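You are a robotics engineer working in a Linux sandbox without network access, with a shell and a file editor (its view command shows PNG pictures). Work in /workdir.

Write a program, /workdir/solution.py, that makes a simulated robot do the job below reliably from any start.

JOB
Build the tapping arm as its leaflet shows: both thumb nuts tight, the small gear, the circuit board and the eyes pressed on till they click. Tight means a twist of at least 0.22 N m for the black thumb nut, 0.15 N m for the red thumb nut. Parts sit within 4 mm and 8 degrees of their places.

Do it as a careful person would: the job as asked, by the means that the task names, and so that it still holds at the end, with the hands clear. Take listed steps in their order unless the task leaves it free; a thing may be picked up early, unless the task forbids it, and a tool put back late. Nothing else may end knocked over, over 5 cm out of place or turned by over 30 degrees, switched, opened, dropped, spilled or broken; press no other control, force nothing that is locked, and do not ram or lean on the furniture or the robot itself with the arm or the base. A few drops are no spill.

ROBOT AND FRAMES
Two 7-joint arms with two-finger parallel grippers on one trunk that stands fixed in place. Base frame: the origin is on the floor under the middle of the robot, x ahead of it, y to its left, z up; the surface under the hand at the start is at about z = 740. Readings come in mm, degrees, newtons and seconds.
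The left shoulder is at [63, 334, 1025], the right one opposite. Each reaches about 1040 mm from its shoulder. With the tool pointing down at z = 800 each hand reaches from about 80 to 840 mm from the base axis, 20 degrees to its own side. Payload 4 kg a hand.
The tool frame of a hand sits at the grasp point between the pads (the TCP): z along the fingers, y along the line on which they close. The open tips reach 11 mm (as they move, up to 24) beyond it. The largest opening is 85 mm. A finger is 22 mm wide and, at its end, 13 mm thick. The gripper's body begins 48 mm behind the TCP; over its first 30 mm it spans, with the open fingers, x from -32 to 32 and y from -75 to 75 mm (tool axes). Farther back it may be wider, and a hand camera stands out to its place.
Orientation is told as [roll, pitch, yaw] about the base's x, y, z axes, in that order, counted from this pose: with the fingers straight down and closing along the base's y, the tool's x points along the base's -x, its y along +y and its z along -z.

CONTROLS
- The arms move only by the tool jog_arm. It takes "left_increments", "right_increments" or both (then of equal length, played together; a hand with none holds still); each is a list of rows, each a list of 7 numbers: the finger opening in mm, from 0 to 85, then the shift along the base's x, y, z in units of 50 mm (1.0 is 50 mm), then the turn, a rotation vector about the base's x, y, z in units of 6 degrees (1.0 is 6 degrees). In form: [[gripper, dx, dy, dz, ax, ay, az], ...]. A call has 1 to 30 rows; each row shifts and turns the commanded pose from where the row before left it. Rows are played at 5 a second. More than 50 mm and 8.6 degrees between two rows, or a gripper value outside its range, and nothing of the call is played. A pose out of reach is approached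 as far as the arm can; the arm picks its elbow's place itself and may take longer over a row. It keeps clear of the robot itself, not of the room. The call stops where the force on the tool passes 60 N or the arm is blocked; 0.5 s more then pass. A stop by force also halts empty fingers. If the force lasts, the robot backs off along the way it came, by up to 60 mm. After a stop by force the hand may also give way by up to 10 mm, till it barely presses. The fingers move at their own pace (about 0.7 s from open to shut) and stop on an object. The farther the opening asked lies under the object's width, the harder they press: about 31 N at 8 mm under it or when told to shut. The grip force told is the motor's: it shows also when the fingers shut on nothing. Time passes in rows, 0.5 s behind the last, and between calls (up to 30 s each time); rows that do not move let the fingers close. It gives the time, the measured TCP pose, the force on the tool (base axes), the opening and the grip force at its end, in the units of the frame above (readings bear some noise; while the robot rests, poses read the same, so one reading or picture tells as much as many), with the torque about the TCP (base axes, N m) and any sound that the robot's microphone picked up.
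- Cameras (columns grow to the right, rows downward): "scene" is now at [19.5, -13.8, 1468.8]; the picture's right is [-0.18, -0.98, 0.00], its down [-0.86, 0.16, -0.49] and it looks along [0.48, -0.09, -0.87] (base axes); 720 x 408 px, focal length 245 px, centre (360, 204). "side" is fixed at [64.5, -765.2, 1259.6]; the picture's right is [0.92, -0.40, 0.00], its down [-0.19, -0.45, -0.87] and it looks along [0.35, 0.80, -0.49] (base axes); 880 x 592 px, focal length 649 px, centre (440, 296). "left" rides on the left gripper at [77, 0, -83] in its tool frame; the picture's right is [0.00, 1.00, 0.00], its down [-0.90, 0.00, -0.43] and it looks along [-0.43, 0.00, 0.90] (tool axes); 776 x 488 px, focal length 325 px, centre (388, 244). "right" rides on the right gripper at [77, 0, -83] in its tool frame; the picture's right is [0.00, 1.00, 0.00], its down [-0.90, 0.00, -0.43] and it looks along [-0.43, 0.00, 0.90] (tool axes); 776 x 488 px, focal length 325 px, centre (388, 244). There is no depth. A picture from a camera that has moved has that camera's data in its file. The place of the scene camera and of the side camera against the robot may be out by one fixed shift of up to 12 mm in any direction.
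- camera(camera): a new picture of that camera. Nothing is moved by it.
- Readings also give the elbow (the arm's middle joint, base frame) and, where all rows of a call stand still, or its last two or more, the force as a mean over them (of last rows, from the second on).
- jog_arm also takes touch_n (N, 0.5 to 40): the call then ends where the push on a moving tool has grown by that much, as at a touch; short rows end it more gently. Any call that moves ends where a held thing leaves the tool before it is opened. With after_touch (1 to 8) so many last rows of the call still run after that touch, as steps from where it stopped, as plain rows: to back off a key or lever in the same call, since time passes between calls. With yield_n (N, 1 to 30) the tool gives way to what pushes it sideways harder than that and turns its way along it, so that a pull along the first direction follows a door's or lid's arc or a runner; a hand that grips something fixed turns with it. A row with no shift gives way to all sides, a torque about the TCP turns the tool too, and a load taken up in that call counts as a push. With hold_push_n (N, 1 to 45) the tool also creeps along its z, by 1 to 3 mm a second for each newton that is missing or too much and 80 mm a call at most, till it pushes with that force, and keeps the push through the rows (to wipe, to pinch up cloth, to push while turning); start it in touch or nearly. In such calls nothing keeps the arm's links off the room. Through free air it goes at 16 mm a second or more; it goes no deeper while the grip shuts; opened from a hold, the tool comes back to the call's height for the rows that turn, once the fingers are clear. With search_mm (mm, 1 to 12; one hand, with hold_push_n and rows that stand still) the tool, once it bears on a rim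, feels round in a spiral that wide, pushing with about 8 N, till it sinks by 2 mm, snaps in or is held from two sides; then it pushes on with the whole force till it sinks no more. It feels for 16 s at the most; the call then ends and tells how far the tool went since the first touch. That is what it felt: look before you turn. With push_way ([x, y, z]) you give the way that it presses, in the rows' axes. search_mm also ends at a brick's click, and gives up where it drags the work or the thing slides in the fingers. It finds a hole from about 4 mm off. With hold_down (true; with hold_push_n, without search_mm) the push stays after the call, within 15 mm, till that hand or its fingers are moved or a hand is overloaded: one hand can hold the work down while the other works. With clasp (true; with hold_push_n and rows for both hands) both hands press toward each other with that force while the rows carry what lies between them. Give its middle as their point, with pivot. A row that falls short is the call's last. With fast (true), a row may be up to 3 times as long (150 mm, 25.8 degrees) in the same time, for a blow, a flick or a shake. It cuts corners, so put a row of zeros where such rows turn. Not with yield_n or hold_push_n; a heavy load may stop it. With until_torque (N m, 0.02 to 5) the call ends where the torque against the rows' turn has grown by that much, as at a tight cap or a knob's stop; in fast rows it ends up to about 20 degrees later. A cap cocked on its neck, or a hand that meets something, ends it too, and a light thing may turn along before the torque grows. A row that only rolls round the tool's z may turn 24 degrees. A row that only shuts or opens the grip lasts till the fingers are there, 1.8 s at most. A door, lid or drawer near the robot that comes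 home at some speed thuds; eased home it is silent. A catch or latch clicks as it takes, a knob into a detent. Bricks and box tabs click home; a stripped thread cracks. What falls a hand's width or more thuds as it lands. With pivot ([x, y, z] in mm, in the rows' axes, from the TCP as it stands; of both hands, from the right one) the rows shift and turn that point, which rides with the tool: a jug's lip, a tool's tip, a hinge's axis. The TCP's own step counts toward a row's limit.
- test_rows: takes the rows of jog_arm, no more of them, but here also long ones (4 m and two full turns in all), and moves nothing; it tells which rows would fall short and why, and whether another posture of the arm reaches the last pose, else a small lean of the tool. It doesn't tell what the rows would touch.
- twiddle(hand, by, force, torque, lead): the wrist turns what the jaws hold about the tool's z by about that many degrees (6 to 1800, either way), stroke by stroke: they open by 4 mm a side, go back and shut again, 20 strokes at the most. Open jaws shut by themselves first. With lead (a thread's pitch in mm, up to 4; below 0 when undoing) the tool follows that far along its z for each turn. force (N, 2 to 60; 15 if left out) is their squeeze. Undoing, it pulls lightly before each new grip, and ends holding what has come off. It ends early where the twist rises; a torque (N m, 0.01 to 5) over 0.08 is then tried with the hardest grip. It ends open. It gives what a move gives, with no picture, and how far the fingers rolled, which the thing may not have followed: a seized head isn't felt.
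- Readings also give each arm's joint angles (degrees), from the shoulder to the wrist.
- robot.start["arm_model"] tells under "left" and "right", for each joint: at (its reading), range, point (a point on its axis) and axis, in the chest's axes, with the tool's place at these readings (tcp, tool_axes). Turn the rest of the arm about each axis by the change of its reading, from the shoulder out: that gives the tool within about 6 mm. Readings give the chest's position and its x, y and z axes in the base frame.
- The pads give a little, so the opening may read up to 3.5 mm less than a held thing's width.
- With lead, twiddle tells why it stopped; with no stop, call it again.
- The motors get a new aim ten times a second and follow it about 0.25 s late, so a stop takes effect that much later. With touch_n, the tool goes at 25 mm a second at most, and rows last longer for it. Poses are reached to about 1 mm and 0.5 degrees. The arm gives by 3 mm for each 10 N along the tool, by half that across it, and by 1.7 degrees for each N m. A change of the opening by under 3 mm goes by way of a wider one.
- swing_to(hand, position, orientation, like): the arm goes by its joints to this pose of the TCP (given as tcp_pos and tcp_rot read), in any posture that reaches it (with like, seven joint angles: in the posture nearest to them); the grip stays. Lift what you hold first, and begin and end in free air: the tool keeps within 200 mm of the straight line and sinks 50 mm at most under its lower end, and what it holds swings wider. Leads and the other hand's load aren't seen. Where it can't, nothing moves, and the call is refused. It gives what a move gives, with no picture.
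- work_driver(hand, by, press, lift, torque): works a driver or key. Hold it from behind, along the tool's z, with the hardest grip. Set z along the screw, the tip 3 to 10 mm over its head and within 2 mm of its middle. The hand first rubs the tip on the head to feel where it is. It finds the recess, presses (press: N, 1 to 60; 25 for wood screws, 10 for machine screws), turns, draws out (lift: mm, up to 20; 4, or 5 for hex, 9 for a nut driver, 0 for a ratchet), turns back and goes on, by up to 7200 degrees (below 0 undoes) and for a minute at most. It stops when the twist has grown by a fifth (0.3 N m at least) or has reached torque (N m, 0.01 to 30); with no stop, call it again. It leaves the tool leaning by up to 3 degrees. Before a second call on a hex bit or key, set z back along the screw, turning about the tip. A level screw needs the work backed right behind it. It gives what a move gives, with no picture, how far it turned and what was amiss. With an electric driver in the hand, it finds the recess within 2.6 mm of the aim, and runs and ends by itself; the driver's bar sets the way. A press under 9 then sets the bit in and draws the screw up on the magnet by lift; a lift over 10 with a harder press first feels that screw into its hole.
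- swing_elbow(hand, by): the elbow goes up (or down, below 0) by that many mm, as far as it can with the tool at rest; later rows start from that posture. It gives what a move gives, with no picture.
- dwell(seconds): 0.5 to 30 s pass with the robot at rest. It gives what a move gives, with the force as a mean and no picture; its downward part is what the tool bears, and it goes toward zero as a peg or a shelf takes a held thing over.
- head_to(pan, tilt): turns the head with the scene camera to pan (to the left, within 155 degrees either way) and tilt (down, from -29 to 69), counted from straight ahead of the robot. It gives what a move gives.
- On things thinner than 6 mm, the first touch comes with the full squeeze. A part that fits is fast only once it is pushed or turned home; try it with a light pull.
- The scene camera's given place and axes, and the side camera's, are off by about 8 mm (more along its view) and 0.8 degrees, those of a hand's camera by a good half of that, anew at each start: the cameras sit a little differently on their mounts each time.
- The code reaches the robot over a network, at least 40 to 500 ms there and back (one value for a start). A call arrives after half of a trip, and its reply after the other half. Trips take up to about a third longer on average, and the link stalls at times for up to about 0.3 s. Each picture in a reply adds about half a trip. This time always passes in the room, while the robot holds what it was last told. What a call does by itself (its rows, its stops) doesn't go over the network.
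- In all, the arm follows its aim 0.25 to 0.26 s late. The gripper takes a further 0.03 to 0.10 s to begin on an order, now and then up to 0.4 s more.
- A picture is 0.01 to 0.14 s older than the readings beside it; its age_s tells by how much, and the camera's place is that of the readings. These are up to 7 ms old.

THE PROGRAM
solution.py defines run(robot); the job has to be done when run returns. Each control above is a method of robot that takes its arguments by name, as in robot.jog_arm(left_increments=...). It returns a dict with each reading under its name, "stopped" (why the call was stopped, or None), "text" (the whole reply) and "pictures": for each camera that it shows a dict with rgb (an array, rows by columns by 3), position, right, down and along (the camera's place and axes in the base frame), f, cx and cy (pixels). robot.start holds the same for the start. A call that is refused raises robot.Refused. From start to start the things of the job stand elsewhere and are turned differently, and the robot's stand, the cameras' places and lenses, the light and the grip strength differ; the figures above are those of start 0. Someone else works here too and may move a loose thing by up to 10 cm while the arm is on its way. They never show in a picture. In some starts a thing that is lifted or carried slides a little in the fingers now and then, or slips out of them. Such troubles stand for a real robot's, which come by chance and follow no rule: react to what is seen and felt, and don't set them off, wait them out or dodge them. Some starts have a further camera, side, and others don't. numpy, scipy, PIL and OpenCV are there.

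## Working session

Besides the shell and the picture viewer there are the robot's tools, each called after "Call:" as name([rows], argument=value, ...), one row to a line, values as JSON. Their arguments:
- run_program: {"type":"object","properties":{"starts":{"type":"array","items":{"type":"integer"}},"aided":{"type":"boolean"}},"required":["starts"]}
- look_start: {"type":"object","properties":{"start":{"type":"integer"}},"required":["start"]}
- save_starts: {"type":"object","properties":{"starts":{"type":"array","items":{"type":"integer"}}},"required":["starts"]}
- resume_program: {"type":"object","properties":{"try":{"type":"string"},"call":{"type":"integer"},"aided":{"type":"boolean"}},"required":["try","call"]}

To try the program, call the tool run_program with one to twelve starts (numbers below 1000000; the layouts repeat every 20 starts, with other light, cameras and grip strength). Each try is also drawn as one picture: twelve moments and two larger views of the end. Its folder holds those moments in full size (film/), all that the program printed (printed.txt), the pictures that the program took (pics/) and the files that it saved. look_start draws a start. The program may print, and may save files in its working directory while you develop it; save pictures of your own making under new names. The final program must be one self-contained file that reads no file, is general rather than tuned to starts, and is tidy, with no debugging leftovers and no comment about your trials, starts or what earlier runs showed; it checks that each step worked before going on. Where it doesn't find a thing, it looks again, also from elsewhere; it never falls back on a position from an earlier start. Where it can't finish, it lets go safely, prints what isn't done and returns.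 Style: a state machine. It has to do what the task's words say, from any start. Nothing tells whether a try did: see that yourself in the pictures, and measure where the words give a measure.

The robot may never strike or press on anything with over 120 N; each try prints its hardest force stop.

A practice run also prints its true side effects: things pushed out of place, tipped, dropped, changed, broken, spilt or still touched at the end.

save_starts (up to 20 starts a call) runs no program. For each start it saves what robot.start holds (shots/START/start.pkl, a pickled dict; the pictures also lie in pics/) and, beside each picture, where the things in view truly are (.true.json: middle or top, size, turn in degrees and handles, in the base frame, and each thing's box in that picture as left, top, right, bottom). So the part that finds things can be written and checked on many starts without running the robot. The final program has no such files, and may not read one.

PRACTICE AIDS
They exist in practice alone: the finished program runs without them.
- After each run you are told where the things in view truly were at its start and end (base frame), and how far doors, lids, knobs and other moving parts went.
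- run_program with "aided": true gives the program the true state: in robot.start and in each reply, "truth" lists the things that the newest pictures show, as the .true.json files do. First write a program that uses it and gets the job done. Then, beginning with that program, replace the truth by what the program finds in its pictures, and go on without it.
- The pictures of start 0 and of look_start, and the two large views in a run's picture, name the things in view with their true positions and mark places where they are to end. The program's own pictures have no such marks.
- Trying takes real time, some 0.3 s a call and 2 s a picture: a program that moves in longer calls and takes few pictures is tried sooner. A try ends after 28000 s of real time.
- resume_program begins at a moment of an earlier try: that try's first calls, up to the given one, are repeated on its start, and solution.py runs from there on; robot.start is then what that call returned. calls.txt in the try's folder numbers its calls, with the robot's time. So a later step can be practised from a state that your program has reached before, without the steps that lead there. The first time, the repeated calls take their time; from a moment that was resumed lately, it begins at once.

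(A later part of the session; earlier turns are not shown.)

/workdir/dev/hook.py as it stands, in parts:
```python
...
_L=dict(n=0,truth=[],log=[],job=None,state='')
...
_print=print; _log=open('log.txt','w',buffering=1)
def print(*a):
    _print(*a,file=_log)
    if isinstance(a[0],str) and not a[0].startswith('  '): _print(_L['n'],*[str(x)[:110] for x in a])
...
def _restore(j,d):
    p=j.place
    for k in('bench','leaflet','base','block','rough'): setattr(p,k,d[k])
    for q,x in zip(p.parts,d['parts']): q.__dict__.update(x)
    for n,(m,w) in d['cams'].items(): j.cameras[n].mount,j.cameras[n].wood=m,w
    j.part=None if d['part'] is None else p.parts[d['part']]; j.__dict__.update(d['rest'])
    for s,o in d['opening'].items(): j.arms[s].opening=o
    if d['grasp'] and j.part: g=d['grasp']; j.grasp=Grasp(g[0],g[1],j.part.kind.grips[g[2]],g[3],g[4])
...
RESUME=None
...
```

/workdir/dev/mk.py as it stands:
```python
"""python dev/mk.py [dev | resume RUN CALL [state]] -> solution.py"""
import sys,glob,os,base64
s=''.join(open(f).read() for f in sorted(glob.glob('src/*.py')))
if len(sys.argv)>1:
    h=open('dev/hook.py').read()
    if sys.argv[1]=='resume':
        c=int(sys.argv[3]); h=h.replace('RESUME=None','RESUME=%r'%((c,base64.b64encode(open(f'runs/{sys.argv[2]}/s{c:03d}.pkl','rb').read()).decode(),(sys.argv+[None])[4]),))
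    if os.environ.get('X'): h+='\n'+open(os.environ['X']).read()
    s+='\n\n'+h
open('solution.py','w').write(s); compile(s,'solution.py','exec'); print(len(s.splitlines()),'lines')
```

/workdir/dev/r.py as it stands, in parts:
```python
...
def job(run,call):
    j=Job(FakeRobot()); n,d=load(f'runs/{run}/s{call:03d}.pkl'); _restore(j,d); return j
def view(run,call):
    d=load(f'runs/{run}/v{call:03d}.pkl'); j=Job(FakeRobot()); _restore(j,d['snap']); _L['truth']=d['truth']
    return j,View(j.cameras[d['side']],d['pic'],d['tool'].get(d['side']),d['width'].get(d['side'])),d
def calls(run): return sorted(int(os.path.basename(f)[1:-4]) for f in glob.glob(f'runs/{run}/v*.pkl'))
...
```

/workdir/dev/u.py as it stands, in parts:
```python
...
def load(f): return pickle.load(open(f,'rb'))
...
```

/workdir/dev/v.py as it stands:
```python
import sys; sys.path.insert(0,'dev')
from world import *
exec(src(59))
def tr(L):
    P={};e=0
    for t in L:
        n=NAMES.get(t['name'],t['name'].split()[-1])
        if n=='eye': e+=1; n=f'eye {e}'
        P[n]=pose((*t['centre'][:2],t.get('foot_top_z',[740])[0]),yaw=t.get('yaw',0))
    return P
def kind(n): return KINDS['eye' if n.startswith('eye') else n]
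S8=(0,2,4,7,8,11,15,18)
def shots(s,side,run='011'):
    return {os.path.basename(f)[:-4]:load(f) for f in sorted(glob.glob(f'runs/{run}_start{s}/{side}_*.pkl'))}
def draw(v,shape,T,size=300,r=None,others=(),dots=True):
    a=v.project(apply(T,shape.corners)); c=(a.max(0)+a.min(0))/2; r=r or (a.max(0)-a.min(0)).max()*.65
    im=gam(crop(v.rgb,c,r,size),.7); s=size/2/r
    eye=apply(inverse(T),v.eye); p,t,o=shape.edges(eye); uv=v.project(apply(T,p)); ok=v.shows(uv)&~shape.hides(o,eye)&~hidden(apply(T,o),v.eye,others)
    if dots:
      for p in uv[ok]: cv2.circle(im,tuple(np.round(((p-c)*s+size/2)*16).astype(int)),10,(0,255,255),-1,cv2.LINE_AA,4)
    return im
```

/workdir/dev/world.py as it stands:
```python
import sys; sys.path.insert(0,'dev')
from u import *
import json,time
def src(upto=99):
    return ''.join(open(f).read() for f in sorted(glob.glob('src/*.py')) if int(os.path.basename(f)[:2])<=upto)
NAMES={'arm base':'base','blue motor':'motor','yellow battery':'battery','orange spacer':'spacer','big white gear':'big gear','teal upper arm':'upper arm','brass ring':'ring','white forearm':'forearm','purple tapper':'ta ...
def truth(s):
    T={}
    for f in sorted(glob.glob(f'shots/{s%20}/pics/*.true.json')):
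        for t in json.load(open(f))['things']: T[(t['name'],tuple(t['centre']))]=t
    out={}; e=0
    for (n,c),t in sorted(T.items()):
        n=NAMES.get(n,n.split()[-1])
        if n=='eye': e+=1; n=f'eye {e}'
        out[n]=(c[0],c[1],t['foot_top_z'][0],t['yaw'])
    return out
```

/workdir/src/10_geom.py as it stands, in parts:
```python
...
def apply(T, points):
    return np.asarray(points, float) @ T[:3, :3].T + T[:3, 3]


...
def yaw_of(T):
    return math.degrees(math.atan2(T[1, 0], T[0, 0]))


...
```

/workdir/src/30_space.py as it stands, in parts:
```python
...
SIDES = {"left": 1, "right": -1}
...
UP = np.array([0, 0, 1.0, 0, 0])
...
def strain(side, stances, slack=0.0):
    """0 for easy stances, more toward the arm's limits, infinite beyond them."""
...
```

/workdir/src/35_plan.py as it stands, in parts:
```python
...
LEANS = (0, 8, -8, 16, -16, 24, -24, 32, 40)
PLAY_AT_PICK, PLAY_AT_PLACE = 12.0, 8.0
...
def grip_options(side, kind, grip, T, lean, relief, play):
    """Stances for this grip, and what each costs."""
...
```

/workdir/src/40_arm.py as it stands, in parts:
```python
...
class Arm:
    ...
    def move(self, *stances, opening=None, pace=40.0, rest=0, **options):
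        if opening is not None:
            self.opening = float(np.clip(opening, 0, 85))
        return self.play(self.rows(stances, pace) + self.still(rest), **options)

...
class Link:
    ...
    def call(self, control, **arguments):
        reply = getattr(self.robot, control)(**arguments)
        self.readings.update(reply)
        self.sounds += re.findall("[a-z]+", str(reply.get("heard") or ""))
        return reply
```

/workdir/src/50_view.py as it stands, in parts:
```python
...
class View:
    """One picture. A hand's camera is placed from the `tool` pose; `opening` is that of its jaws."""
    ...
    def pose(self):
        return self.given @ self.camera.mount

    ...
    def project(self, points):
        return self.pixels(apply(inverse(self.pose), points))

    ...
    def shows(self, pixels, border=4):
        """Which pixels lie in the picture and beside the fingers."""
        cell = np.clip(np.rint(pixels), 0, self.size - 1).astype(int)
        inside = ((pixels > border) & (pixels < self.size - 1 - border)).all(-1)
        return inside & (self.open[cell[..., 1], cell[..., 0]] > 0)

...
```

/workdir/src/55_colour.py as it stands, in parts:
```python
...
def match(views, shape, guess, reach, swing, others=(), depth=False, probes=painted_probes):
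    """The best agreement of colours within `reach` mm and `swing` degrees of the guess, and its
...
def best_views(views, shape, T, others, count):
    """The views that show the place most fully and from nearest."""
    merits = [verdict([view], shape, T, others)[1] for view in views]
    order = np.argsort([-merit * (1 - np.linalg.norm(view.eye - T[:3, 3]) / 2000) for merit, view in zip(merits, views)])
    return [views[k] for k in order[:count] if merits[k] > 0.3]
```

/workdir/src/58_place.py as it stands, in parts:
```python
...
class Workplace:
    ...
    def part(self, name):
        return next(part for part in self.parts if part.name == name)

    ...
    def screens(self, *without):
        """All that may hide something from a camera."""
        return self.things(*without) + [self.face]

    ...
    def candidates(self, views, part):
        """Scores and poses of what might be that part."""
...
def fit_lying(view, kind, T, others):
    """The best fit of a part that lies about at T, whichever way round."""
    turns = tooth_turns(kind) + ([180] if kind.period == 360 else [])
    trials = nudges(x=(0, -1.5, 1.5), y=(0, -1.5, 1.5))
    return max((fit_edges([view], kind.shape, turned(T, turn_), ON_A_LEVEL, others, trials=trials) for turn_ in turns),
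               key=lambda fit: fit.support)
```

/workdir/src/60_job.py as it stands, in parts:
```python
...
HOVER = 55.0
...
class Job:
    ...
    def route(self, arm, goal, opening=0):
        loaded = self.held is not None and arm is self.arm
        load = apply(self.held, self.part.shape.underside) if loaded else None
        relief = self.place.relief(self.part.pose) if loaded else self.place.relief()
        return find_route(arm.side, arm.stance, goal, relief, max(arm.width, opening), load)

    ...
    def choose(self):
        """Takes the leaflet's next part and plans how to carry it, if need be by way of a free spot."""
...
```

Call:
run_program(starts=[0], aided=true)

```text
start 0: the program ran to its end; ended at 37 s after 22 calls; force stops 0; side effects: none; picture: runs/016_start0/film.png
truly, at the start (base frame, mm): arm base middle [318.0, 41.0, 786.0], turned -90.0 degrees; blue motor middle [435.0, 98.0, 759.0], turned 27.0 degrees; yellow battery middle [401.0, 212.0, 749.0], turned -44.0 degrees; orange spacer middle [343.0, 232.0, 754.0], turned -46.0 degrees; big white gear middle [277.0, 256.0, 745.0], turned -91.0 degrees; teal upper arm middle [596.0, -256.0, 759.0], turned -3.0 degrees; brass ring middle [433.0, 274.0, 744.0], turned -157.0 degrees; white forearm middle [368.0, -178.0, 750.0], turned -69.0 degrees; purple tapper middle [355.0, -290.0, 790.0], turned -90.0 degrees; small red gear middle [363.0, 343.0, 746.0], turned 51.0 degrees; green circuit board middle [487.0, 336.0, 746.0], turned -126.0 degrees; black thumb nut middle [273.0, -295.0, 747.0], turned 57.0 degrees; red thumb nut middle [294.0, -383.0, 746.0], turned 86.0 degrees; googly eye middle [446.0, -149.0, 747.0], turned 105.0 degrees; googly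 eye middle [271.0, -119.0, 747.0], turned -23.0 degrees; lid middle [450.0, 620.0, 908.0], turned -95.0 degrees
truly, at the end (base frame, mm): arm base middle [273.0, 83.0, 786.0], turned -89.0 degrees; blue motor middle [435.0, 98.0, 759.0], turned 27.0 degrees; yellow battery middle [401.0, 212.0, 749.0], turned -44.0 degrees; orange spacer middle [343.0, 232.0, 754.0], turned -46.0 degrees; big white gear middle [277.0, 256.0, 745.0], turned -91.0 degrees; teal upper arm middle [596.0, -256.0, 759.0], turned -3.0 degrees; brass ring middle [433.0, 274.0, 744.0], turned -157.0 degrees; white forearm middle [368.0, -178.0, 750.0], turned -69.0 degrees; purple tapper middle [355.0, -290.0, 790.0], turned -90.0 degrees; small red gear middle [363.0, 343.0, 746.0], turned 51.0 degrees; green circuit board middle [487.0, 336.0, 746.0], turned -126.0 degrees; black thumb nut middle [273.0, -295.0, 747.0], turned 57.0 degrees; red thumb nut middle [294.0, -383.0, 746.0], turned 86.0 degrees; googly eye middle [446.0, -149.0, 747.0], turned 105.0 degrees; googly eye middle [271.0, -119.0, 747.0], turned -23.0 degrees; blue lead middle [327.0, -455.0, 743.0]
```

```bash
cd /workdir && cat runs/016_start0/log.txt | cut -c1-1500
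```

```text
{'stopped': None, 'text': 'every row is in reach', 'every row is in reach': '', 'truth': [{'name': 'arm base', 'centre': [318.0, 41.0, 786.0], 'size': [240.0, 140.0, 92.0], 'yaw': -90.0, 'tilt': 0, 'foot_top_z': [740.0, 831.0]}, {'name': 'blue motor', 'centre': [435.0, 98.0, 759.0], 'size': [40.0, 20.0, 39.0], 'yaw': 27.0, 'tilt': 0, 'foot_top_z': [740.0, 779.0]}, {'name': 'yellow battery', 'centre': [401.0, 212.0, 749.0], 'size': [48.0, 26.0, 19.0], 'yaw': -44.0, 'tilt': 0, 'foot_top_z': [740.0, 759.0]}, {'name': 'orange spacer', 'centre': [343.0, 232.0, 754.0], 'size': [21.0, 21.0, 29.0], 'yaw': -46.0, 'tilt': 0, 'foot_top_z': [740.0, 769.0]}, {'name': 'big white gear', 'centre': [277.0, 256.0, 745.0], 'size': [51.0, 51.0, 10.0], 'yaw': -91.0, 'tilt': 0, 'foot_top_z': [740.0, 750.0]}, {'name': 'teal upper arm', 'centre': [596.0, -256.0, 759.0], 'size': [138.0, 28.0, 38.0], 'yaw': -3.0, 'tilt': 0, 'foot_top_z': [740.0, 778.0]}, {'name': 'brass ring', 'centre': [433.0, 274.0, 744.0], 'size': [24.0, 24.0, 9.0], 'yaw': -157.0, 'tilt': 0, 'foot_top_z': [740.0, 749.0]}, {'name': 'white forearm', 'centre': [368.0, -178.0, 750.0], 'size': [100.0, 52.0, 20.0], 'yaw': -69.0, 'tilt': 0, 'foot_top_z': [740.0, 760.0]}, {'name': 'purple tapper', 'centre': [355.0, -290.0, 790.0], 'size': [16.0, 16.0, 90.0], 'yaw': -90.0, 'tilt': 0, 'foot_top_z': [745.0, 835.0]}, {'name': 'small red gear', 'centre': [363.0, 343.0, 746.0], 'size': [21.0, 21.0, 13.0], 'yaw': 51.0, 'tilt': 0, 'foot_top_z': [7
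270 790 0 left hand would fall short: row 19 (row 19: joint 4 at its end (1 is at the shoulder); short by 18.0 mm and 0.0 degrees; no clear posture reaches the last pose from here; it does with the tool turned by [-14.0, -4.0, 0.0] degrees about the base axes)
270 900 0 left hand would fall short: row 18, 19 (row 18: joint 4 at its end (1 is at the shoulder); short by 10.0 mm and 0.0 degrees; no clear posture reaches the last pose from here; it does with the tool turned by [-29.0, -8.0, 0.0] degrees about the base axes)
330 790 0 left hand would fall short: row 18, 19 (row 18: joint 4 at its end (1 is at the shoulder); short by 10.0 mm and 0.0 degrees; no clear posture reaches the last pose from here; it does with the tool turned by [-12.0, -27.0, 0.0] degrees about the base axes)
330 900 0 left hand would fall short: row 18, 19 (row 18: joint 4 at its end (1 is at the shoulder); short by 30.0 mm and 1.0 degrees; no clear posture reaches the last pose from here; it does with the tool turned by [-12.0, -27.0, 0.0] degrees about the base axes)
400 790 0 left hand would fall short: row 17, 18, 19 (row 17: joint 4 at its end (1 is at the shoulder); short by 11.0 mm and 0.0 degrees; no clear posture reaches the last pose from here; it does with the tool turned by [-27.0, -13.0, 0.0] degrees about the base axes)
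400 900 0 left hand would fall short: row 17, 18, 19 (row 17: joint 4 at its end (1 is at the shoulder); short by 31.0 mm and 1.0 degrees; no clear posture reaches the last pose from here; it does with the tool turned by [-27.0, -13.0, 0.0] degrees about the base axes)
480 790 0 left hand would fall short: row 16, 17, 18, 19 (row 16: joint 4 at its end (1 is at the shoulder); short by 29.0 mm and 1.0 degrees; no clear posture reaches the last pose from here; it does with the tool turned by [-26.0, -15.0, 0.0] degrees about the base axes)
480 900 0 left hand would fall short: row 15, 16, 17, 18, 19 (row 15: joint 4 at its end (1 is at the shoulder); short by 21.0 mm and 1.0 degrees; no clear posture reaches the last pose from here)
560 790 0 left hand would fall short: row 14, 15, 16, 17, 18, 19 (row 14: joint 4 at its end (1 is at the shoulder); short by 32.0 mm and 2.0 degrees; no clear posture reaches the last pose from here)
560 900 0 left hand would fall short: row 13, 14, 15, 16, 17, 18, 19 (row 13: joint 4 at its end (1 is at the shoulder); short by 31.0 mm and 2.0 degrees; no clear posture reaches the last pose from here)
640 790 0 left hand would fall short: row 11, 12, 13, 14, 15, 16, 17, 18, 19 (row 11: joint 4 at its end (1 is at the shoulder); short by 29.0 mm and 2.0 degrees; no clear posture reaches the last pose from here)
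640 900 0 left hand would fall short: row 9, 10, 11, 12, 13, 14, 15, 16, 17, 18, 19 (row 9: joint 4 at its end (1 is at the shoulder); short by 6.0 mm and 0.0 degrees; no clear posture reaches the last pose from here)
clock: 36.5
left_tcp_pos: [270.2, -295.0, 890.0]
left_tcp_rot: [0.4, 0.1, 45.2]
left_ft_force: [-1.0, 0.1, -0.9]
left_torque: [0.06, -0.02, -0.01]
left_width: 85.4
left_finger_force: 0.1
left_joint angles: [61.0, 60.3, -34.0, 42.7, 29.0, 83.0, 51.4]
left_elbow: [243.4, 15.6, 1233.6]
right_tcp_pos: [259.2, -619.2, 1099.0]
right_tcp_rot: [-0.3, -0.3, -100.1]
right_ft_force: [0.0, -0.2, -0.1]
right_torque: [-0.01, -0.01, -0.02]
right_width: 85.3
right_finger_force: 0.1
right_joint angles: [-28.8, 5.1, 29.5, 91.9, -2.2, 83.6, 138.5]
right_elbow: [91.2, -352.3, 1443.4]
left joints allow a turn about the tool's z of: [130.0, -250.0]
chest position: [0.1, -0.4, 1024.8]
chest axes: [[1.0, 0.0, 0.0], [0.0, 1.0, 0.0], [0.0, 0.0, 1.0]]
head pan, tilt: [-10.3, 60.8]
```

```bash
cd /workdir && cat > dev/x21.py <<'E'
def run(robot):
    j=Job(robot); _L['job']=j
    _L['n']=RESUME[0]; n,d=pickle.loads(base64.b64decode(RESUME[1])); _restore(j,d)
    arm=j.arms['left']
    r=j.link.call('dwell',seconds=0.5); _print(r['text'],file=_log)
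    j.choose(); g=j.grasp; route=j.route(arm,g.pick+HOVER*UP,46); _print(arm.stance,route,file=_log)
    arm.move(route[0])
    rows=[list(map(float,x)) for x in arm.rows(route[1:],40)]
    _print(len(rows),robot.test_rows(left_increments=rows[:30])['text'],file=_log)
    r=j.link.call('jog_arm',left_increments=rows[:30]); _print(r['text'],file=_log)
    rows=[list(map(float,x)) for x in arm.rows(route[-2:-1],40)]
    _print(len(rows),robot.test_rows(left_increments=rows[:30])['text'],file=_log)
    r=j.link.call('swing_elbow',hand='left',by=-100); _print(r['text'],file=_log)
    _print(len(rows),robot.test_rows(left_increments=rows[:30])['text'],file=_log)
E
X=dev/x21.py python dev/mk.py resume 015_start0 216; sed -n 214,222p runs/015_start0/calls.txt
```

```text
1703 lines
214 413.0 s jog_arm
215 414.6 s jog_arm
216 414.6 s camera
217 416.4 s jog_arm
218 418.1 s jog_arm
219 418.2 s camera
220 419.6 s jog_arm
221 420.4 s jog_arm
222 421.2 s jog_arm
```

Call:
resume_program(try="015_start0", call=216, aided=true)

```text
start 0: the program ran to its end; ended at 437 s after 7 calls; force stops 0; side effects: none; picture: runs/017_start0/film.png
truly, at the start (base frame, mm): arm base middle [318.0, 41.0, 786.0], turned -90.0 degrees; blue motor middle [435.0, 98.0, 759.0], turned 27.0 degrees; yellow battery middle [401.0, 212.0, 749.0], turned -44.0 degrees; orange spacer middle [343.0, 232.0, 754.0], turned -46.0 degrees; big white gear middle [277.0, 256.0, 745.0], turned -91.0 degrees; teal upper arm middle [596.0, -256.0, 759.0], turned -3.0 degrees; brass ring middle [433.0, 274.0, 744.0], turned -157.0 degrees; white forearm middle [368.0, -178.0, 750.0], turned -69.0 degrees; purple tapper middle [355.0, -290.0, 790.0], turned -90.0 degrees; small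 red gear middle [363.0, 343.0, 746.0], turned 51.0 degrees; green circuit board middle [487.0, 336.0, 746.0], turned -126.0 degrees; black thumb nut middle [273.0, -295.0, 747.0], turned 57.0 degrees; red thumb nut middle [294.0, -383.0, 746.0], turned 86.0 degrees; googly eye middle [446.0, -149.0, 747.0], turned 105.0 degrees; googly eye middle [271.0, -119.0, 747.0], turned -23.0 degrees; lid middle [450.0, 620.0, 908.0], turned -95.0 degrees
truly, at the end (base frame, mm): arm base middle [332.0, 5.0, 786.0], turned -89.0 degrees; blue motor middle [314.0, 69.0, 777.0], turned 90.0 degrees; yellow battery middle [293.0, -7.0, 767.0], turned -89.0 degrees; orange spacer middle [352.0, 71.0, 772.0], turned -57.0 degrees; big white gear middle [271.0, 239.0, 745.0], turned -91.0 degrees; teal upper arm middle [317.0, 19.0, 775.0], turned -96.0 degrees; brass ring middle [433.0, 278.0, 744.0], turned -171.0 degrees; white forearm middle [368.0, -178.0, 750.0], turned -69.0 degrees; purple tapper middle [355.0, -290.0, 790.0], turned -90.0 degrees; small red gear middle [314.0, 69.0, 793.0], turned 53.0 degrees; green circuit board middle [381.0, -73.0, 766.0], turned -89.0 degrees; black thumb nut middle [273.0, -295.0, 747.0], turned 57.0 degrees; red thumb nut middle [294.0, -383.0, 746.0], turned 86.0 degrees; googly eye middle [446.0, -149.0, 747.0], turned 105.0 degrees; googly eye middle [271.0, -125.0, 747.0], turned -24.0 degrees; leaflet middle [592.0, 40.0, 873.0], turned -90.0 degrees
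```

```bash
cd /workdir && cat runs/017_start0/log.txt | cut -c1-700 | grep -v '^right\|chest\|head pan\|torque\|force\|width'
```

```text
clock: 432.5
left_tcp_pos: [339.8, 115.6, 836.6]
left_tcp_rot: [-1.0, 0.7, -153.7]
left_joint angles: [170.0, -45.3, 110.3, 122.2, 55.3, 55.5, -118.6]
left_elbow: [353.7, 368.5, 1326.5]
[339.8 115.6 836.6 206.3   0.7] [array([339.8, 115.6, 861.2, 206.3,   0.7]), array([ 271.5, -295.2,  861.2,   45. ,    0. ]), array([ 271.5, -295.2,  821.2,   45. ,    0. ])]
25 left hand would fall short: row 5, 6, 7, 8, 9, 10, 11, 12, 13, 14, 15, 16, 17, 18, 19, 20, 21, 22, 23, 24, 25 (row 5: joint 1 at its end (1 is at the shoulder); short by 16.0 mm and 6.0 degrees; another posture of the arm reaches the last pose)
clock: 435.6
left_tcp_pos: [331.3, 54.9, 861.2]
left_tcp_rot: [0.0, 0.3, -177.5]
left_joint angles: [175.3, -59.9, 92.0, 115.2, 63.3, 76.1, -109.2]
left_elbow: [423.9, 348.9, 1241.7]
left hand out of reach, approached as far as the arm can: row 5 (row 5: joint 1 at its end (1 is at the shoulder); short by 15.0 mm and 6.0 degrees)
left joints allow a turn about the tool's z of: [280.0, -70.0]
21 left hand would fall short: row 1, 2, 3, 4, 5, 6, 7, 8, 9, 10, 11, 12, 13, 14, 15, 16, 17, 18, 19, 20, 21 (row 1: joint 1 at its end (1 is at the shoulder); short by 4.0 mm and 1.0 degrees; another posture of the arm reaches the last pose)
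clock: 436.5
left_tcp_pos: [331.4, 55.0, 861.5]
left_tcp_rot: [0.0, 0.4, -177.4]
left_joint angles: [175.3, -61.2, 90.7, 115.3, 64.2, 77.7, -110.2]
left_elbow: [423.8, 350.2, 1231.4]
left hand out of reach, approached as far as the arm can: row 1
21 left hand would fall short: row 1, 2, 3, 4, 5, 6, 7, 8, 9, 10, 11, 12, 13, 14, 15, 16, 17, 18, 19, 20, 21 (row 1: joint 1 at its end (1 is at the shoulder); short by 5.0 mm and 2.0 degrees; another posture of the arm reaches the last pose)
```

```bash
cd /workdir && head -40 runs/015_start5/log.txt; cat > dev/t20.py <<'E'
exec(open('dev/r.py').read())
import sys
# part pose in tool frame from truth, for all views with something held
for R in sorted(glob.glob('runs/01[345]_start*')):
    R=R[5:]
    for c in calls(R):
        d=load(f'runs/{R}/v{c:03d}.pkl')
        if d['state'] not in('take','align'): continue
        try: j,v,d=view(R,c)
        except Exception as e: break
        if j.held is None: continue
        t=d['tool'][j.grasp.side]; T=t@j.held
        cs=[x for x in L['truth'] if N.get(x['name'])==j.part.name and 'centre' in x]
        if not cs: print(R,c,j.part.name,'not in view'); continue
        m=apply(T,j.part.shape.middle); x=min(cs,key=lambda x:np.linalg.norm(m-x['centre']))
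        e=(x['centre']-m)@t[:3,:3]
        if np.linalg.norm(e)>2.2 or x['tilt']>2: print(R,c,d['state'],j.part.name,'tool-frame offset',e,'tilt',x['tilt'],'w',d['width'][j.grasp.side])
E
python dev/t20.py
```

```text
6 overview   [4s]
7 survey scene[0. 0. 0.] left[ 5.9 -1.2  2.7] right[-3.8 -1.6 -5.1] base:[0.8 0.2 0.2] y0.0 missing [] bas=0.47 [45s]
58 choose == battery left 1.0 w48 lean 0  
58 approach battery:[0.8 0.1 0.5] y0.1 bat=0.38 
63 take w48.0  
70 align battery:[1.  0.7 0.3] y0.5 t2/0 base:[0.6 0.3 0.2] y0.1 bat=0.68 bas=0.36 
    > 73 jog_arm TOUCH 
72 lower gap 0.4 F[1.1 0.3 0.9]  
73 release battery:[ 0.3 -0.3  0.4] y-0.9 base:[0.6 0.2 0.2] y0.1 bas=0.42 bat=0.53 
76 choose == motor left 1.4 w40 lean 0  
76 approach motor:[-0.2 -0.2  0.5] y0.0 mot=0.40 
79 take w40.2  
86 align motor:[-2.1 -0.3  7. ] y-0.1 t2/0 base:[ 0.3 -0.1  0.2] y-0.0 mot=0.22 bas=0.42 
    > 92 jog_arm TOUCH 
    > 94 jog_arm TOUCH 
    > 95 jog_arm SEARCHED 
    > 96 jog_arm TOUCH 
91 lower gap 7.1 F[ 0.8 -0.1  1. ]  
lower: the motor stopped 7.1 mm short
96 recover   
99 align motor:[-1.3  0.3  6.4] y0.2 t1/2 base:[ 0.4 -0.6  0.2] y-0.0 mot=0.24 bas=0.41 
    > 105 jog_arm TOUCH 
    > 106 jog_arm SEARCHED 
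    > 107 jog_arm TOUCH 
    > 109 jog_arm TOUCH 
104 lower gap 6.8 F[-0.5  0.7  0.7]  
lower: the motor stopped 6.8 mm short
109 recover   
112 align motor:[-1.9 -0.   6.7] y-0.0 t0/1 base:[ 0.  -0.5  0.2] y-0.1 mot=0.27 bas=0.45 
    > 118 jog_arm TOUCH 
    > 120 jog_arm TOUCH 
    > 121 jog_arm SEARCHED 
    > 122 jog_arm TOUCH 
117 lower gap 7.0 F[ 0.3 -1.   0.6]  
lower: the motor stopped 7.0 mm short
122 recover   
125 align motor:[-1.7  0.1  6.3] y-0.1 t0/1 base:[-0.7  0.   0.2] y-0.7 mot=0.27 bas=0.29 
    > 128 jog_arm TOUCH 
    > 130 jog_arm TOUCH 
    > 131 jog_arm SEARCHED 
013_start13 73 align battery tool-frame offset [ 4.2  0.3 -2.2] tilt 0 w 48.1
013_start13 77 align battery tool-frame offset [ 5.3  0.3 -4.1] tilt 1 w 48.1
013_start13 81 align battery tool-frame offset [ 4.8  0.4 -4. ] tilt 1 w 48.1
013_start13 85 align battery tool-frame offset [ 5.1  0.9 -4.3] tilt 1 w 48.1
013_start13 145 align small gear tool-frame offset [ 2.6 -0.5 -0.6] tilt 0 w 20.9
014_start6 71 align battery tool-frame offset [ 2.6  0.2 -0.1] tilt 0 w 47.8
015_start5 87 align motor tool-frame offset [ 0.7 -0.2  6.8] tilt 0 w 40.2
015_start5 100 align motor tool-frame offset [1.5 0.2 6.4] tilt 2 w 40.2
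015_start5 113 align motor tool-frame offset [2.  0.  6.7] tilt 1 w 40.2
015_start5 126 align motor tool-frame offset [1.8 0.1 6.4] tilt 1 w 40.2
015_start5 136 align motor tool-frame offset [1.6 0.4 6.3] tilt 1 w 40.2
015_start5 147 align motor tool-frame offset [ 1.9 -0.1  6.1] tilt 1 w 40.2
015_start5 160 align motor tool-frame offset [ 2.  -0.1  4.6] tilt 5 w 40.2
015_start5 173 align motor tool-frame offset [ 2.4 -0.   5. ] tilt 6 w 40.2
015_start5 183 align motor tool-frame offset [2.3 0.5 5.3] tilt 6 w 40.2
```

```bash
cd /workdir && cat > dev/t21.py <<'E'
exec(open('dev/r.py').read())
import time
j=job('015_start8',190); place=j.place; part=place.part('upper arm')
print('part',part.pose[:3,3],yaw_of(part.pose),'base',place.base[:3,3],yaw_of(place.base),'bench',place.bench[:3,3],'leaflet',place.leaflet[:3,3],yaw_of(place.leaflet))
for q in place.parts:
    if not q.fitted: print(q.name,q.pose[:3,3])
relief,seat=place.relief(part.pose),place.seat(part)
for side in SIDES:
  for g in part.kind.grips:
    for lean in LEANS:
        a=grip_options(side,part.kind,g,part.pose,lean,relief,PLAY_AT_PICK); b=grip_options(side,part.kind,g,seat,lean,relief,PLAY_AT_PLACE)
        print(side,g.point,lean,a[1],strain(side,a[0]),'|',b[1],strain(side,b[0]))
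E
python dev/t21.py
```

```text
part [ 615.2 -383.6  740. ] -10.434782608695652 base [418.1 -66.7 740. ] -90.47758088975505 bench [254.4 269.2 740. ] leaflet [ 622.8 -115.9  740. ] -1.6094088635167563
upper arm [ 615.2 -383.6  740. ]
ring [300.  145.2 740. ]
black nut [ 387.2 -545.3  740. ]
forearm [ 460.1 -355.9  740. ]
tapper [ 405.3 -440.6  745. ]
red nut [ 366.2 -286.5  740. ]
eye [ 388.4 -361.8  740. ]
eye [ 337.4 -226.3  740. ]
left [-27.   0.] 0 [inf inf] [inf inf] | [0.2 0.2] [0. 0.]
left [-27.   0.] 8 [inf inf] [inf inf] | [0.3 0.6] [0. 0.]
left [-27.   0.] -8 [inf inf] [inf inf] | [0.6 0.2] [0. 0.]
left [-27.   0.] 16 [inf inf] [inf inf] | [0.3 0.6] [0. 0.]
left [-27.   0.] -16 [inf inf] [inf inf] | [0.6 0.2] [0. 0.]
left [-27.   0.] 24 [inf inf] [inf inf] | [0.3 0.6] [0. 0.]
left [-27.   0.] -24 [inf inf] [inf inf] | [0.6 0.2] [0. 0.]
left [-27.   0.] 32 [inf inf] [inf inf] | [0.4 0.6] [0.1 0. ]
left [-27.   0.] 40 [inf inf] [inf inf] | [0.6 0.6] [0.1 0. ]
left [-8.  0.] 0 [inf inf] [inf inf] | [1.2 1.2] [0. 0.]
left [-8.  0.] 8 [inf inf] [inf inf] | [1.2 2.5] [0. 0.]
left [-8.  0.] -8 [inf inf] [inf inf] | [2.5 1.2] [0. 0.]
left [-8.  0.] 16 [inf inf] [inf inf] | [0.7 2.5] [0. 0.]
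left [-8.  0.] -16 [inf inf] [inf inf] | [2.5 0.6] [0. 0.]
left [-8.  0.] 24 [inf inf] [inf inf] | [0.7 0.6] [0.1 0. ]
left [-8.  0.] -24 [inf inf] [inf inf] | [0.6 0.6] [0. 0.]
left [-8.  0.] 32 [inf inf] [inf inf] | [0.8 0.6] [0.1 0. ]
left [-8.  0.] 40 [inf inf] [inf inf] | [1.4 0.6] [0.4 0. ]
right [-27.   0.] 0 [inf inf] [inf  0.] | [0.2 0.2] [0. 0.]
right [-27.   0.] 8 [inf inf] [inf  0.] | [0.2 0.6] [0. 0.]
right [-27.   0.] -8 [inf inf] [inf  0.] | [0.6 0.2] [0. 0.]
right [-27.   0.] 16 [inf inf] [inf  0.] | [0.2 0.6] [0. 0.]
right [-27.   0.] -16 [inf inf] [inf  0.] | [0.6 0.2] [0. 0.]
right [-27.   0.] 24 [inf inf] [inf  0.] | [0.2 0.6] [0. 0.]
right [-27.   0.] -24 [inf inf] [inf  0.] | [0.6 0.2] [0. 0.]
right [-27.   0.] 32 [inf inf] [inf  0.] | [0.2 0.7] [0. 0.]
right [-27.   0.] 40 [inf inf] [inf  0.] | [0.2 0.7] [0.  0.1]
right [-8.  0.] 0 [inf inf] [inf  0.] | [1.2 1.2] [0. 0.]
right [-8.  0.] 8 [inf inf] [inf  0.] | [1.2 2.5] [0. 0.]
right [-8.  0.] -8 [inf inf] [inf  0.] | [2.5 1.2] [0. 0.]
right [-8.  0.] 16 [inf inf] [inf  0.] | [0.6 2.5] [0. 0.]
right [-8.  0.] -16 [inf inf] [inf  0.] | [2.5 0.6] [0. 0.]
right [-8.  0.] 24 [inf inf] [inf  0.] | [0.6 0.6] [0. 0.]
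right [-8.  0.] -24 [inf inf] [inf  0.] | [0.6 0.6] [0. 0.]
right [-8.  0.] 32 [inf inf] [inf  0.] | [0.6 0.6] [0. 0.]
right [-8.  0.] 40 [inf inf] [inf  0.] | [0.6 0.7] [0. 0.]
```

```bash
cd /workdir && grep -n "upper\|not where\|search" runs/015_start8/log.txt; python - <<'E'
exec(open('dev/world.py').read())
import numpy as np
for s in range(20):
    t=truth(s); L=t.get('leaflet'); b=t['base']
    print(s,'base',b[0],b[1],b[3],'leaflet',L and (L[0],L[1]),'upper',t.get('upper arm'),'fore',t.get('forearm'),'bn',t.get('black nut')[:2],'rn',t.get('red nut')[:2])
E
cat dev/offplan.py
```

```text
57:choose: no hand can take the upper arm to its place
58:Not done: upper arm, ring, black nut, forearm, tapper, red nut, eye, eye
0 base 318.0 41.0 -90.0 leaflet None upper (596.0, -256.0, 740.0, -3.0) fore (368.0, -178.0, 740.0, -69.0) bn (273.0, -295.0) rn (294.0, -383.0)
1 base 505.0 -10.0 -90.0 leaflet None upper (546.0, -250.0, 740.0, -88.0) fore (475.0, -224.0, 740.0, -102.0) bn (599.0, -391.0) rn (372.0, -252.0)
2 base 391.0 31.0 95.0 leaflet None upper (551.0, -300.0, 740.0, -22.0) fore (385.0, -218.0, 740.0, 76.0) bn (526.0, -14.0) rn (542.0, 129.0)
3 base 355.0 -110.0 -90.0 leaflet (592.0, -110.0) upper (414.0, -358.0, 740.0, -96.0) fore (301.0, -293.0, 740.0, -177.0) bn (350.0, -381.0) rn (556.0, -379.0)
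4 base 505.0 -10.0 -90.0 leaflet None upper (392.0, 64.0, 740.0, 96.0) fore (539.0, -232.0, 740.0, 58.0) bn (448.0, -212.0) rn (401.0, -331.0)
5 base 355.0 40.0 -90.0 leaflet (592.0, 40.0) upper (440.0, -328.0, 740.0, -69.0) fore (320.0, -201.0, 740.0, -5.0) bn (230.0, -23.0) rn (303.0, -349.0)
6 base 440.0 9.0 -81.0 leaflet (642.0, -10.0) upper (512.0, -351.0, 740.0, 18.0) fore (456.0, -209.0, 740.0, -79.0) bn (377.0, -229.0) rn (386.0, -445.0)
7 base 355.0 -60.0 -90.0 leaflet (592.0, -60.0) upper (447.0, -330.0, 740.0, -100.0) fore (352.0, -252.0, 740.0, -94.0) bn (415.0, -451.0) rn (377.0, -342.0)
8 base 418.0 -67.0 -91.0 leaflet (624.0, -116.0) upper (614.0, -387.0, 740.0, -10.0) fore (461.0, -357.0, 740.0, -83.0) bn (388.0, -546.0) rn (367.0, -285.0)
9 base 497.0 57.0 -90.0 leaflet None upper (646.0, -291.0, 740.0, 99.0) fore (375.0, -177.0, 740.0, 81.0) bn (469.0, -397.0) rn (480.0, -219.0)
10 base 425.0 -41.0 -90.0 leaflet None upper (544.0, -280.0, 740.0, -92.0) fore (469.0, -255.0, 740.0, 89.0) bn (551.0, -147.0) rn (352.0, -249.0)
11 base 383.0 18.0 -87.0 leaflet (592.0, 40.0) upper (446.0, -233.0, 740.0, -95.0) fore (254.0, -177.0, 740.0, 115.0) bn (366.0, -352.0) rn (273.0, -342.0)
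12 base 485.0 -66.0 -77.0 leaflet None upper (623.0, -391.0, 740.0, 14.0) fore (447.0, -266.0, 740.0, -91.0) bn (401.0, -417.0) rn (542.0, -485.0)
13 base 542.0 16.0 -86.0 leaflet (742.0, -10.0) upper (652.0, -350.0, 740.0, 170.0) fore (421.0, -203.0, 740.0, -108.0) bn (469.0, -441.0) rn (513.0, -283.0)
14 base 455.0 40.0 -90.0 leaflet None upper (636.0, -217.0, 740.0, 170.0) fore (482.0, -202.0, 740.0, -90.0) bn (393.0, -226.0) rn (421.0, -130.0)
15 base 677.0 -16.0 -103.0 leaflet None upper (873.0, -292.0, 740.0, -159.0) fore (678.0, -250.0, 740.0, -92.0) bn (645.0, -364.0) rn (749.0, -344.0)
16 base 433.0 54.0 103.0 leaflet None upper (586.0, -291.0, 740.0, -156.0) fore (509.0, -149.0, 740.0, 135.0) bn (376.0, -310.0) rn (396.0, -204.0)
17 base 412.0 -36.0 -91.0 leaflet (623.0, 3.0) upper (538.0, -325.0, 740.0, -33.0) fore (361.0, -253.0, 740.0, -86.0) bn (291.0, -213.0) rn (433.0, -201.0)
18 base 471.0 64.0 -105.0 leaflet None upper (543.0, -192.0, 740.0, -84.0) fore (451.0, -202.0, 740.0, -146.0) bn (330.0, 47.0) rn (354.0, -176.0)
19 base 454.0 -43.0 -86.0 leaflet (689.0, -61.0) upper (594.0, -385.0, 740.0, -137.0) fore (430.0, -297.0, 740.0, 13.0) bn (381.0, -221.0) rn (459.0, -230.0)
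from world import *
exec(src(35))
SEQ=[('battery',(*BATTERY_BAY,18),0),('motor',(*MOTOR_BAY,18),0),('board',(*SOCKET,21.5),0),('small gear',(*MOTOR_BAY,45),0),('spacer',(*POST,18),0),('big gear',(*POST,47),0),('upper arm',(-10,20,57),0),('ring',(*POST,70),0),('black nut',(*POST,79),0),
('forearm',(67.5,-10,70),-53.13),('tapper',(*CUP,18),0),('red nut',(*ELBOW,84),0),('eye 1',(72+13.6,-16+10.2,83),0),('eye 2',(72-13.6,-16-10.2,83),0)]
for s in map(int,sys.argv[1:]):
    t0=time.time(); tr=truth(s); P={n:pose(v[:3],yaw=v[3]) for n,v in tr.items()}
    Tx,Ty=tr['tapper'][:2]; K=lambda n:KINDS[n.rstrip(' 12')]
    lf=P.get('leaflet',pose((Tx+237,Ty+330,740),yaw=-90)); 
    fixed=[(SURROUNDINGS,pose((Tx-150,Ty+710,740))),(BASE,P['base']),(LEAFLET,lf@pose(yaw=90)),(BLOCK,pose((Tx,Ty,740)))]
    out=[]
    for n,at,yw in SEQ:
        tgt=P['base']@pose(at,yaw=yw); others=fixed+[(K(m).shape,P[m]) for m,_,_ in SEQ if m!=n]
        G=grasps(K(n),P[n],tgt,Relief(others),leans=(0,) if 'nut' in n else LEANS)
        r='NONE'
        for g in G[:4]:
            load=apply(inverse(tool_pose(g.pick))@P[n],K(n).shape.corners)
            rt=find_route(g.side,g.pick+55*UP,at_height(g.place,max(g.place[2]+20,740+130 if at[2]>40 or n in('spacer','tapper') else 0)),Relief(others),g.grip.width,load)
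            if rt: r=f'{g.side[0]}{g.cost:.1f} l{g.pick[4]:.0f} z{rt[0][2]-740:.0f}/{len(rt)}'; break
            r='NOROUTE'
        out.append(f'{n}:{r}'); P[n]=tgt
    print(s,'%.0fs'%(time.time()-t0),' | '.join(out))
```

```bash
cd /workdir && cat > dev/t22.py <<'E'
exec(open('dev/r.py').read())
R='015_start8'; j=job(R,190); up=j.place.part('upper arm'); out=[]
for c in calls(R)[1:17]:
    j2,v,d=view(R,c); v.camera=j.cameras[d['side']]
    px=v.project(up.pose[:3,3])
    if v.shows(px[None],60)[0]: out.append((np.linalg.norm(v.eye-up.pose[:3,3]),c,v))
out.sort(key=lambda x:x[0]); print([(round(a),c) for a,c,_ in out])
ims=[gam(v.rgb,.7) for _,_,v in out[:2]]
Image.fromarray(np.hstack(ims)).save('dev/t.png')
E
python dev/t22.py
```

```text
[(350, 57), (407, 45), (413, 25), (463, 54), (478, 39)]
```

View /workdir/dev/t.png

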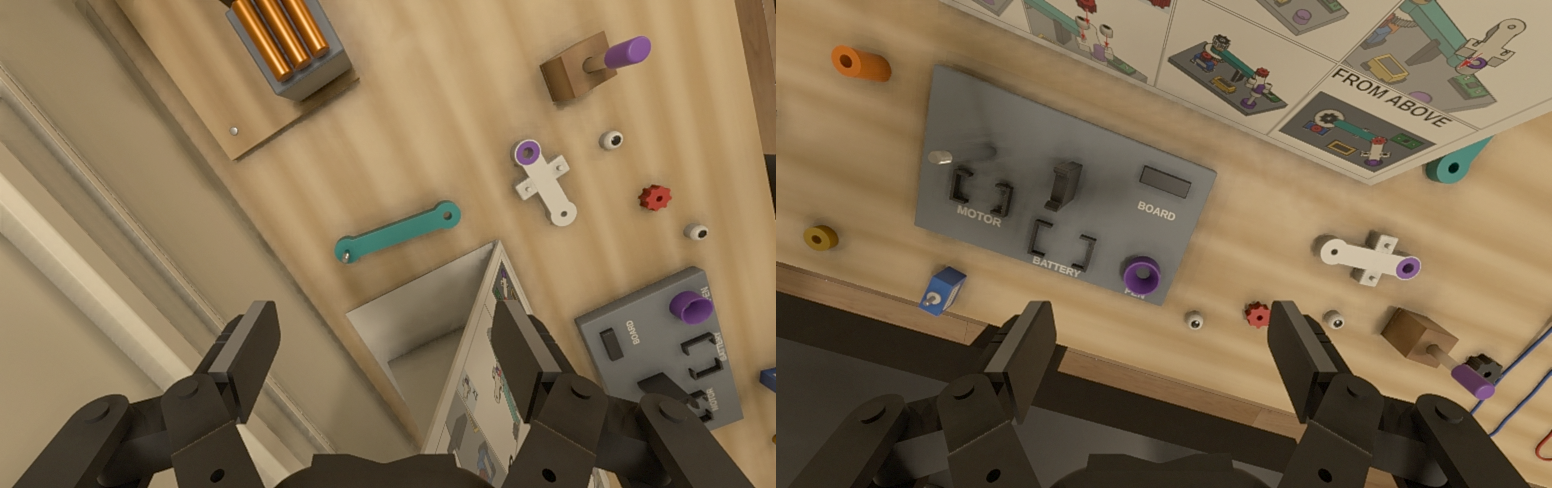

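```bash
cd /workdir && cat dev/t18.py; grep -n -A8 "== ring" runs/015_start2/log.txt | head -24; cat > dev/t23.py <<'E'
exec(open('dev/r.py').read())
R='015_start4'; c0=[c for c in calls(R) if load(f'runs/{R}/v{c:03d}.pkl')['state']=='survey']
j=job(R,c0[-1]); views=[]
for c in c0:
    _,v,d=view(R,c); v.camera=j.cameras[d['side']]; views.append(v)
P=j.place; truthp=truth(4)
for q in P.parts: q.pose=None
P.block=None
for name in('black nut',):
    part=P.part(name); ims=[]
    for score,T in P.candidates(views,part):
        best=best_views(views,part.shape,T,P.screens(),3)
        print(name,'%.2f'%score,T[:2,3],[ '%.2f'%fit_lying(v,part.kind,match([v],part.shape,T,3.9,0,P.screens())[1],P.screens()).support for v in best],[round(np.linalg.norm(v.eye-T[:3,3])) for v in best])
        px=best[0].project(T[:3,3]).astype(int); ims.append(cv2.resize(cv2.getRectSubPix(gam(best[0].rgb,.7),(100,100),tuple(map(float,px))),None,fx=2,fy=2))
print(truthp['black nut']); Image.fromarray(np.hstack(ims)).save('dev/t.png')
E
python dev/t23.py
```

```text
from r import *
import resource
run=sys.argv[1]; j0=job(run,7); V={s:[] for s in SIDES}; t=time.time()
for c in calls(run):
    j,v,d=view(run,c)
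    if d['state']=='survey': v.camera=j0.cameras[d['side']]; V[d['side']].append(v)
    elif d['state']!='overview': break
p=j0.place
for s in SIDES: print(p.calibrate(V[s]),p.base[:3,3],j0.cameras[s].mount[:3,3],time.time()-t)
A=V['left']+V['right']; print(p.read_room(A),time.time()-t); p.identify(A); print([q.name for q in p.parts if q.pose is None],time.time()-t,resource.getrusage(0).ru_maxrss//1024)
64:200 choose == ring left 0.6 w24 lean 0  
65-200 approach ring:[ 0.9 -0.2  0.5] rin=0.63 
66-205 take w23.2  
67-    > 211 jog_arm stopped in row 6 (left hand): the held thing left the tool; the commanded pose is now the measured one 
68-carry: stopped in row 6 (left hand): the held thing left the tool; the commanded pose is now the measured one
69-211 recover   
70:213 choose == ring left 0.6 w24 lean 0  
71-213 search   
72:216 choose == ring left 0.6 w24 lean 0  
73-216 approach ring:[0.2 0.2 0.5] rin=0.61 
74-219 take w22.4  
75-226 align ring:[0.  0.  0.4] t0/1 base:[0.  0.5 0.2] y0.3 rin=0.66 bas=0.53 
76-    > 229 jog_arm TOUCH 
77-    > 230 jog_arm SEARCHED 
78-    > 231 jog_arm TOUCH 
79-228 lower gap -0.2 F[ 0.   0.2 -0.4]  
80-231 release ring:[0.3 0.8 0.5] base:[0.1 1.  0.3] y0.2 bas=0.50 rin=0.73 
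black nut 0.66 [ 448.3 -211.6] ['0.66', '0.68', '0.60'] [304, 313, 370]
black nut 0.45 [ 383.3 -527.7] ['0.11'] [534]
black nut 0.26 [564.8 332.4] ['0.30', '0.31', '0.34'] [370, 387, 451]
black nut 0.35 [ 708.4 -458.6] ['0.15', '0.17'] [341, 427]
black nut 0.29 [ 677.2 -205.6] ['0.17', '0.22'] [348, 451]
black nut 0.69 [ 335.3 -546.4] ['0.37'] [577]
black nut 0.22 [708.7 189.6] ['0.31'] [317]
(448.0, -212.0, 740.0, 98.0)
```

View /workdir/dev/t.png

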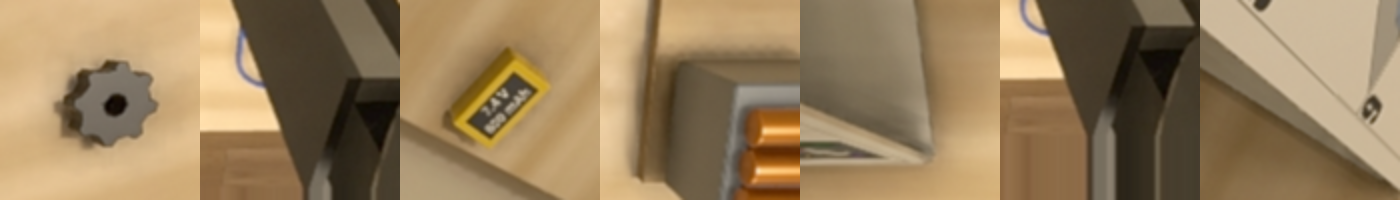

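```bash
cd /workdir && cat > dev/t24.py <<'E'
exec(open('dev/r.py').read())
ims=[]
for R,c in(('015_start4',None),('015_start5',87),('015_start3',None),('015_start7',-2)):
    cs=calls(R); cc=cs[-2] if c==-2 else c or cs[12]
    j,v,d=view(R,cc); v.camera=job(R,cs[-1] if os.path.exists(f'runs/{R}/s{cs[-1]:03d}.pkl') else 58).cameras[d['side']]
    v=View(v.camera,d['pic'],d['tool'][d['side']],d['width'][d['side']])
    im=gam(v.rgb,.6).copy(); cont,_=cv2.findContours((v.open==0).astype(np.uint8),cv2.RETR_LIST,cv2.CHAIN_APPROX_NONE); cv2.drawContours(im,cont,-1,(255,0,0),1); ims.append(im[200:])
Image.fromarray(np.vstack([np.hstack(ims[:2]),np.hstack(ims[2:])])).save('dev/t.png')
E
python dev/t24.py
```

```text
(no output)
```

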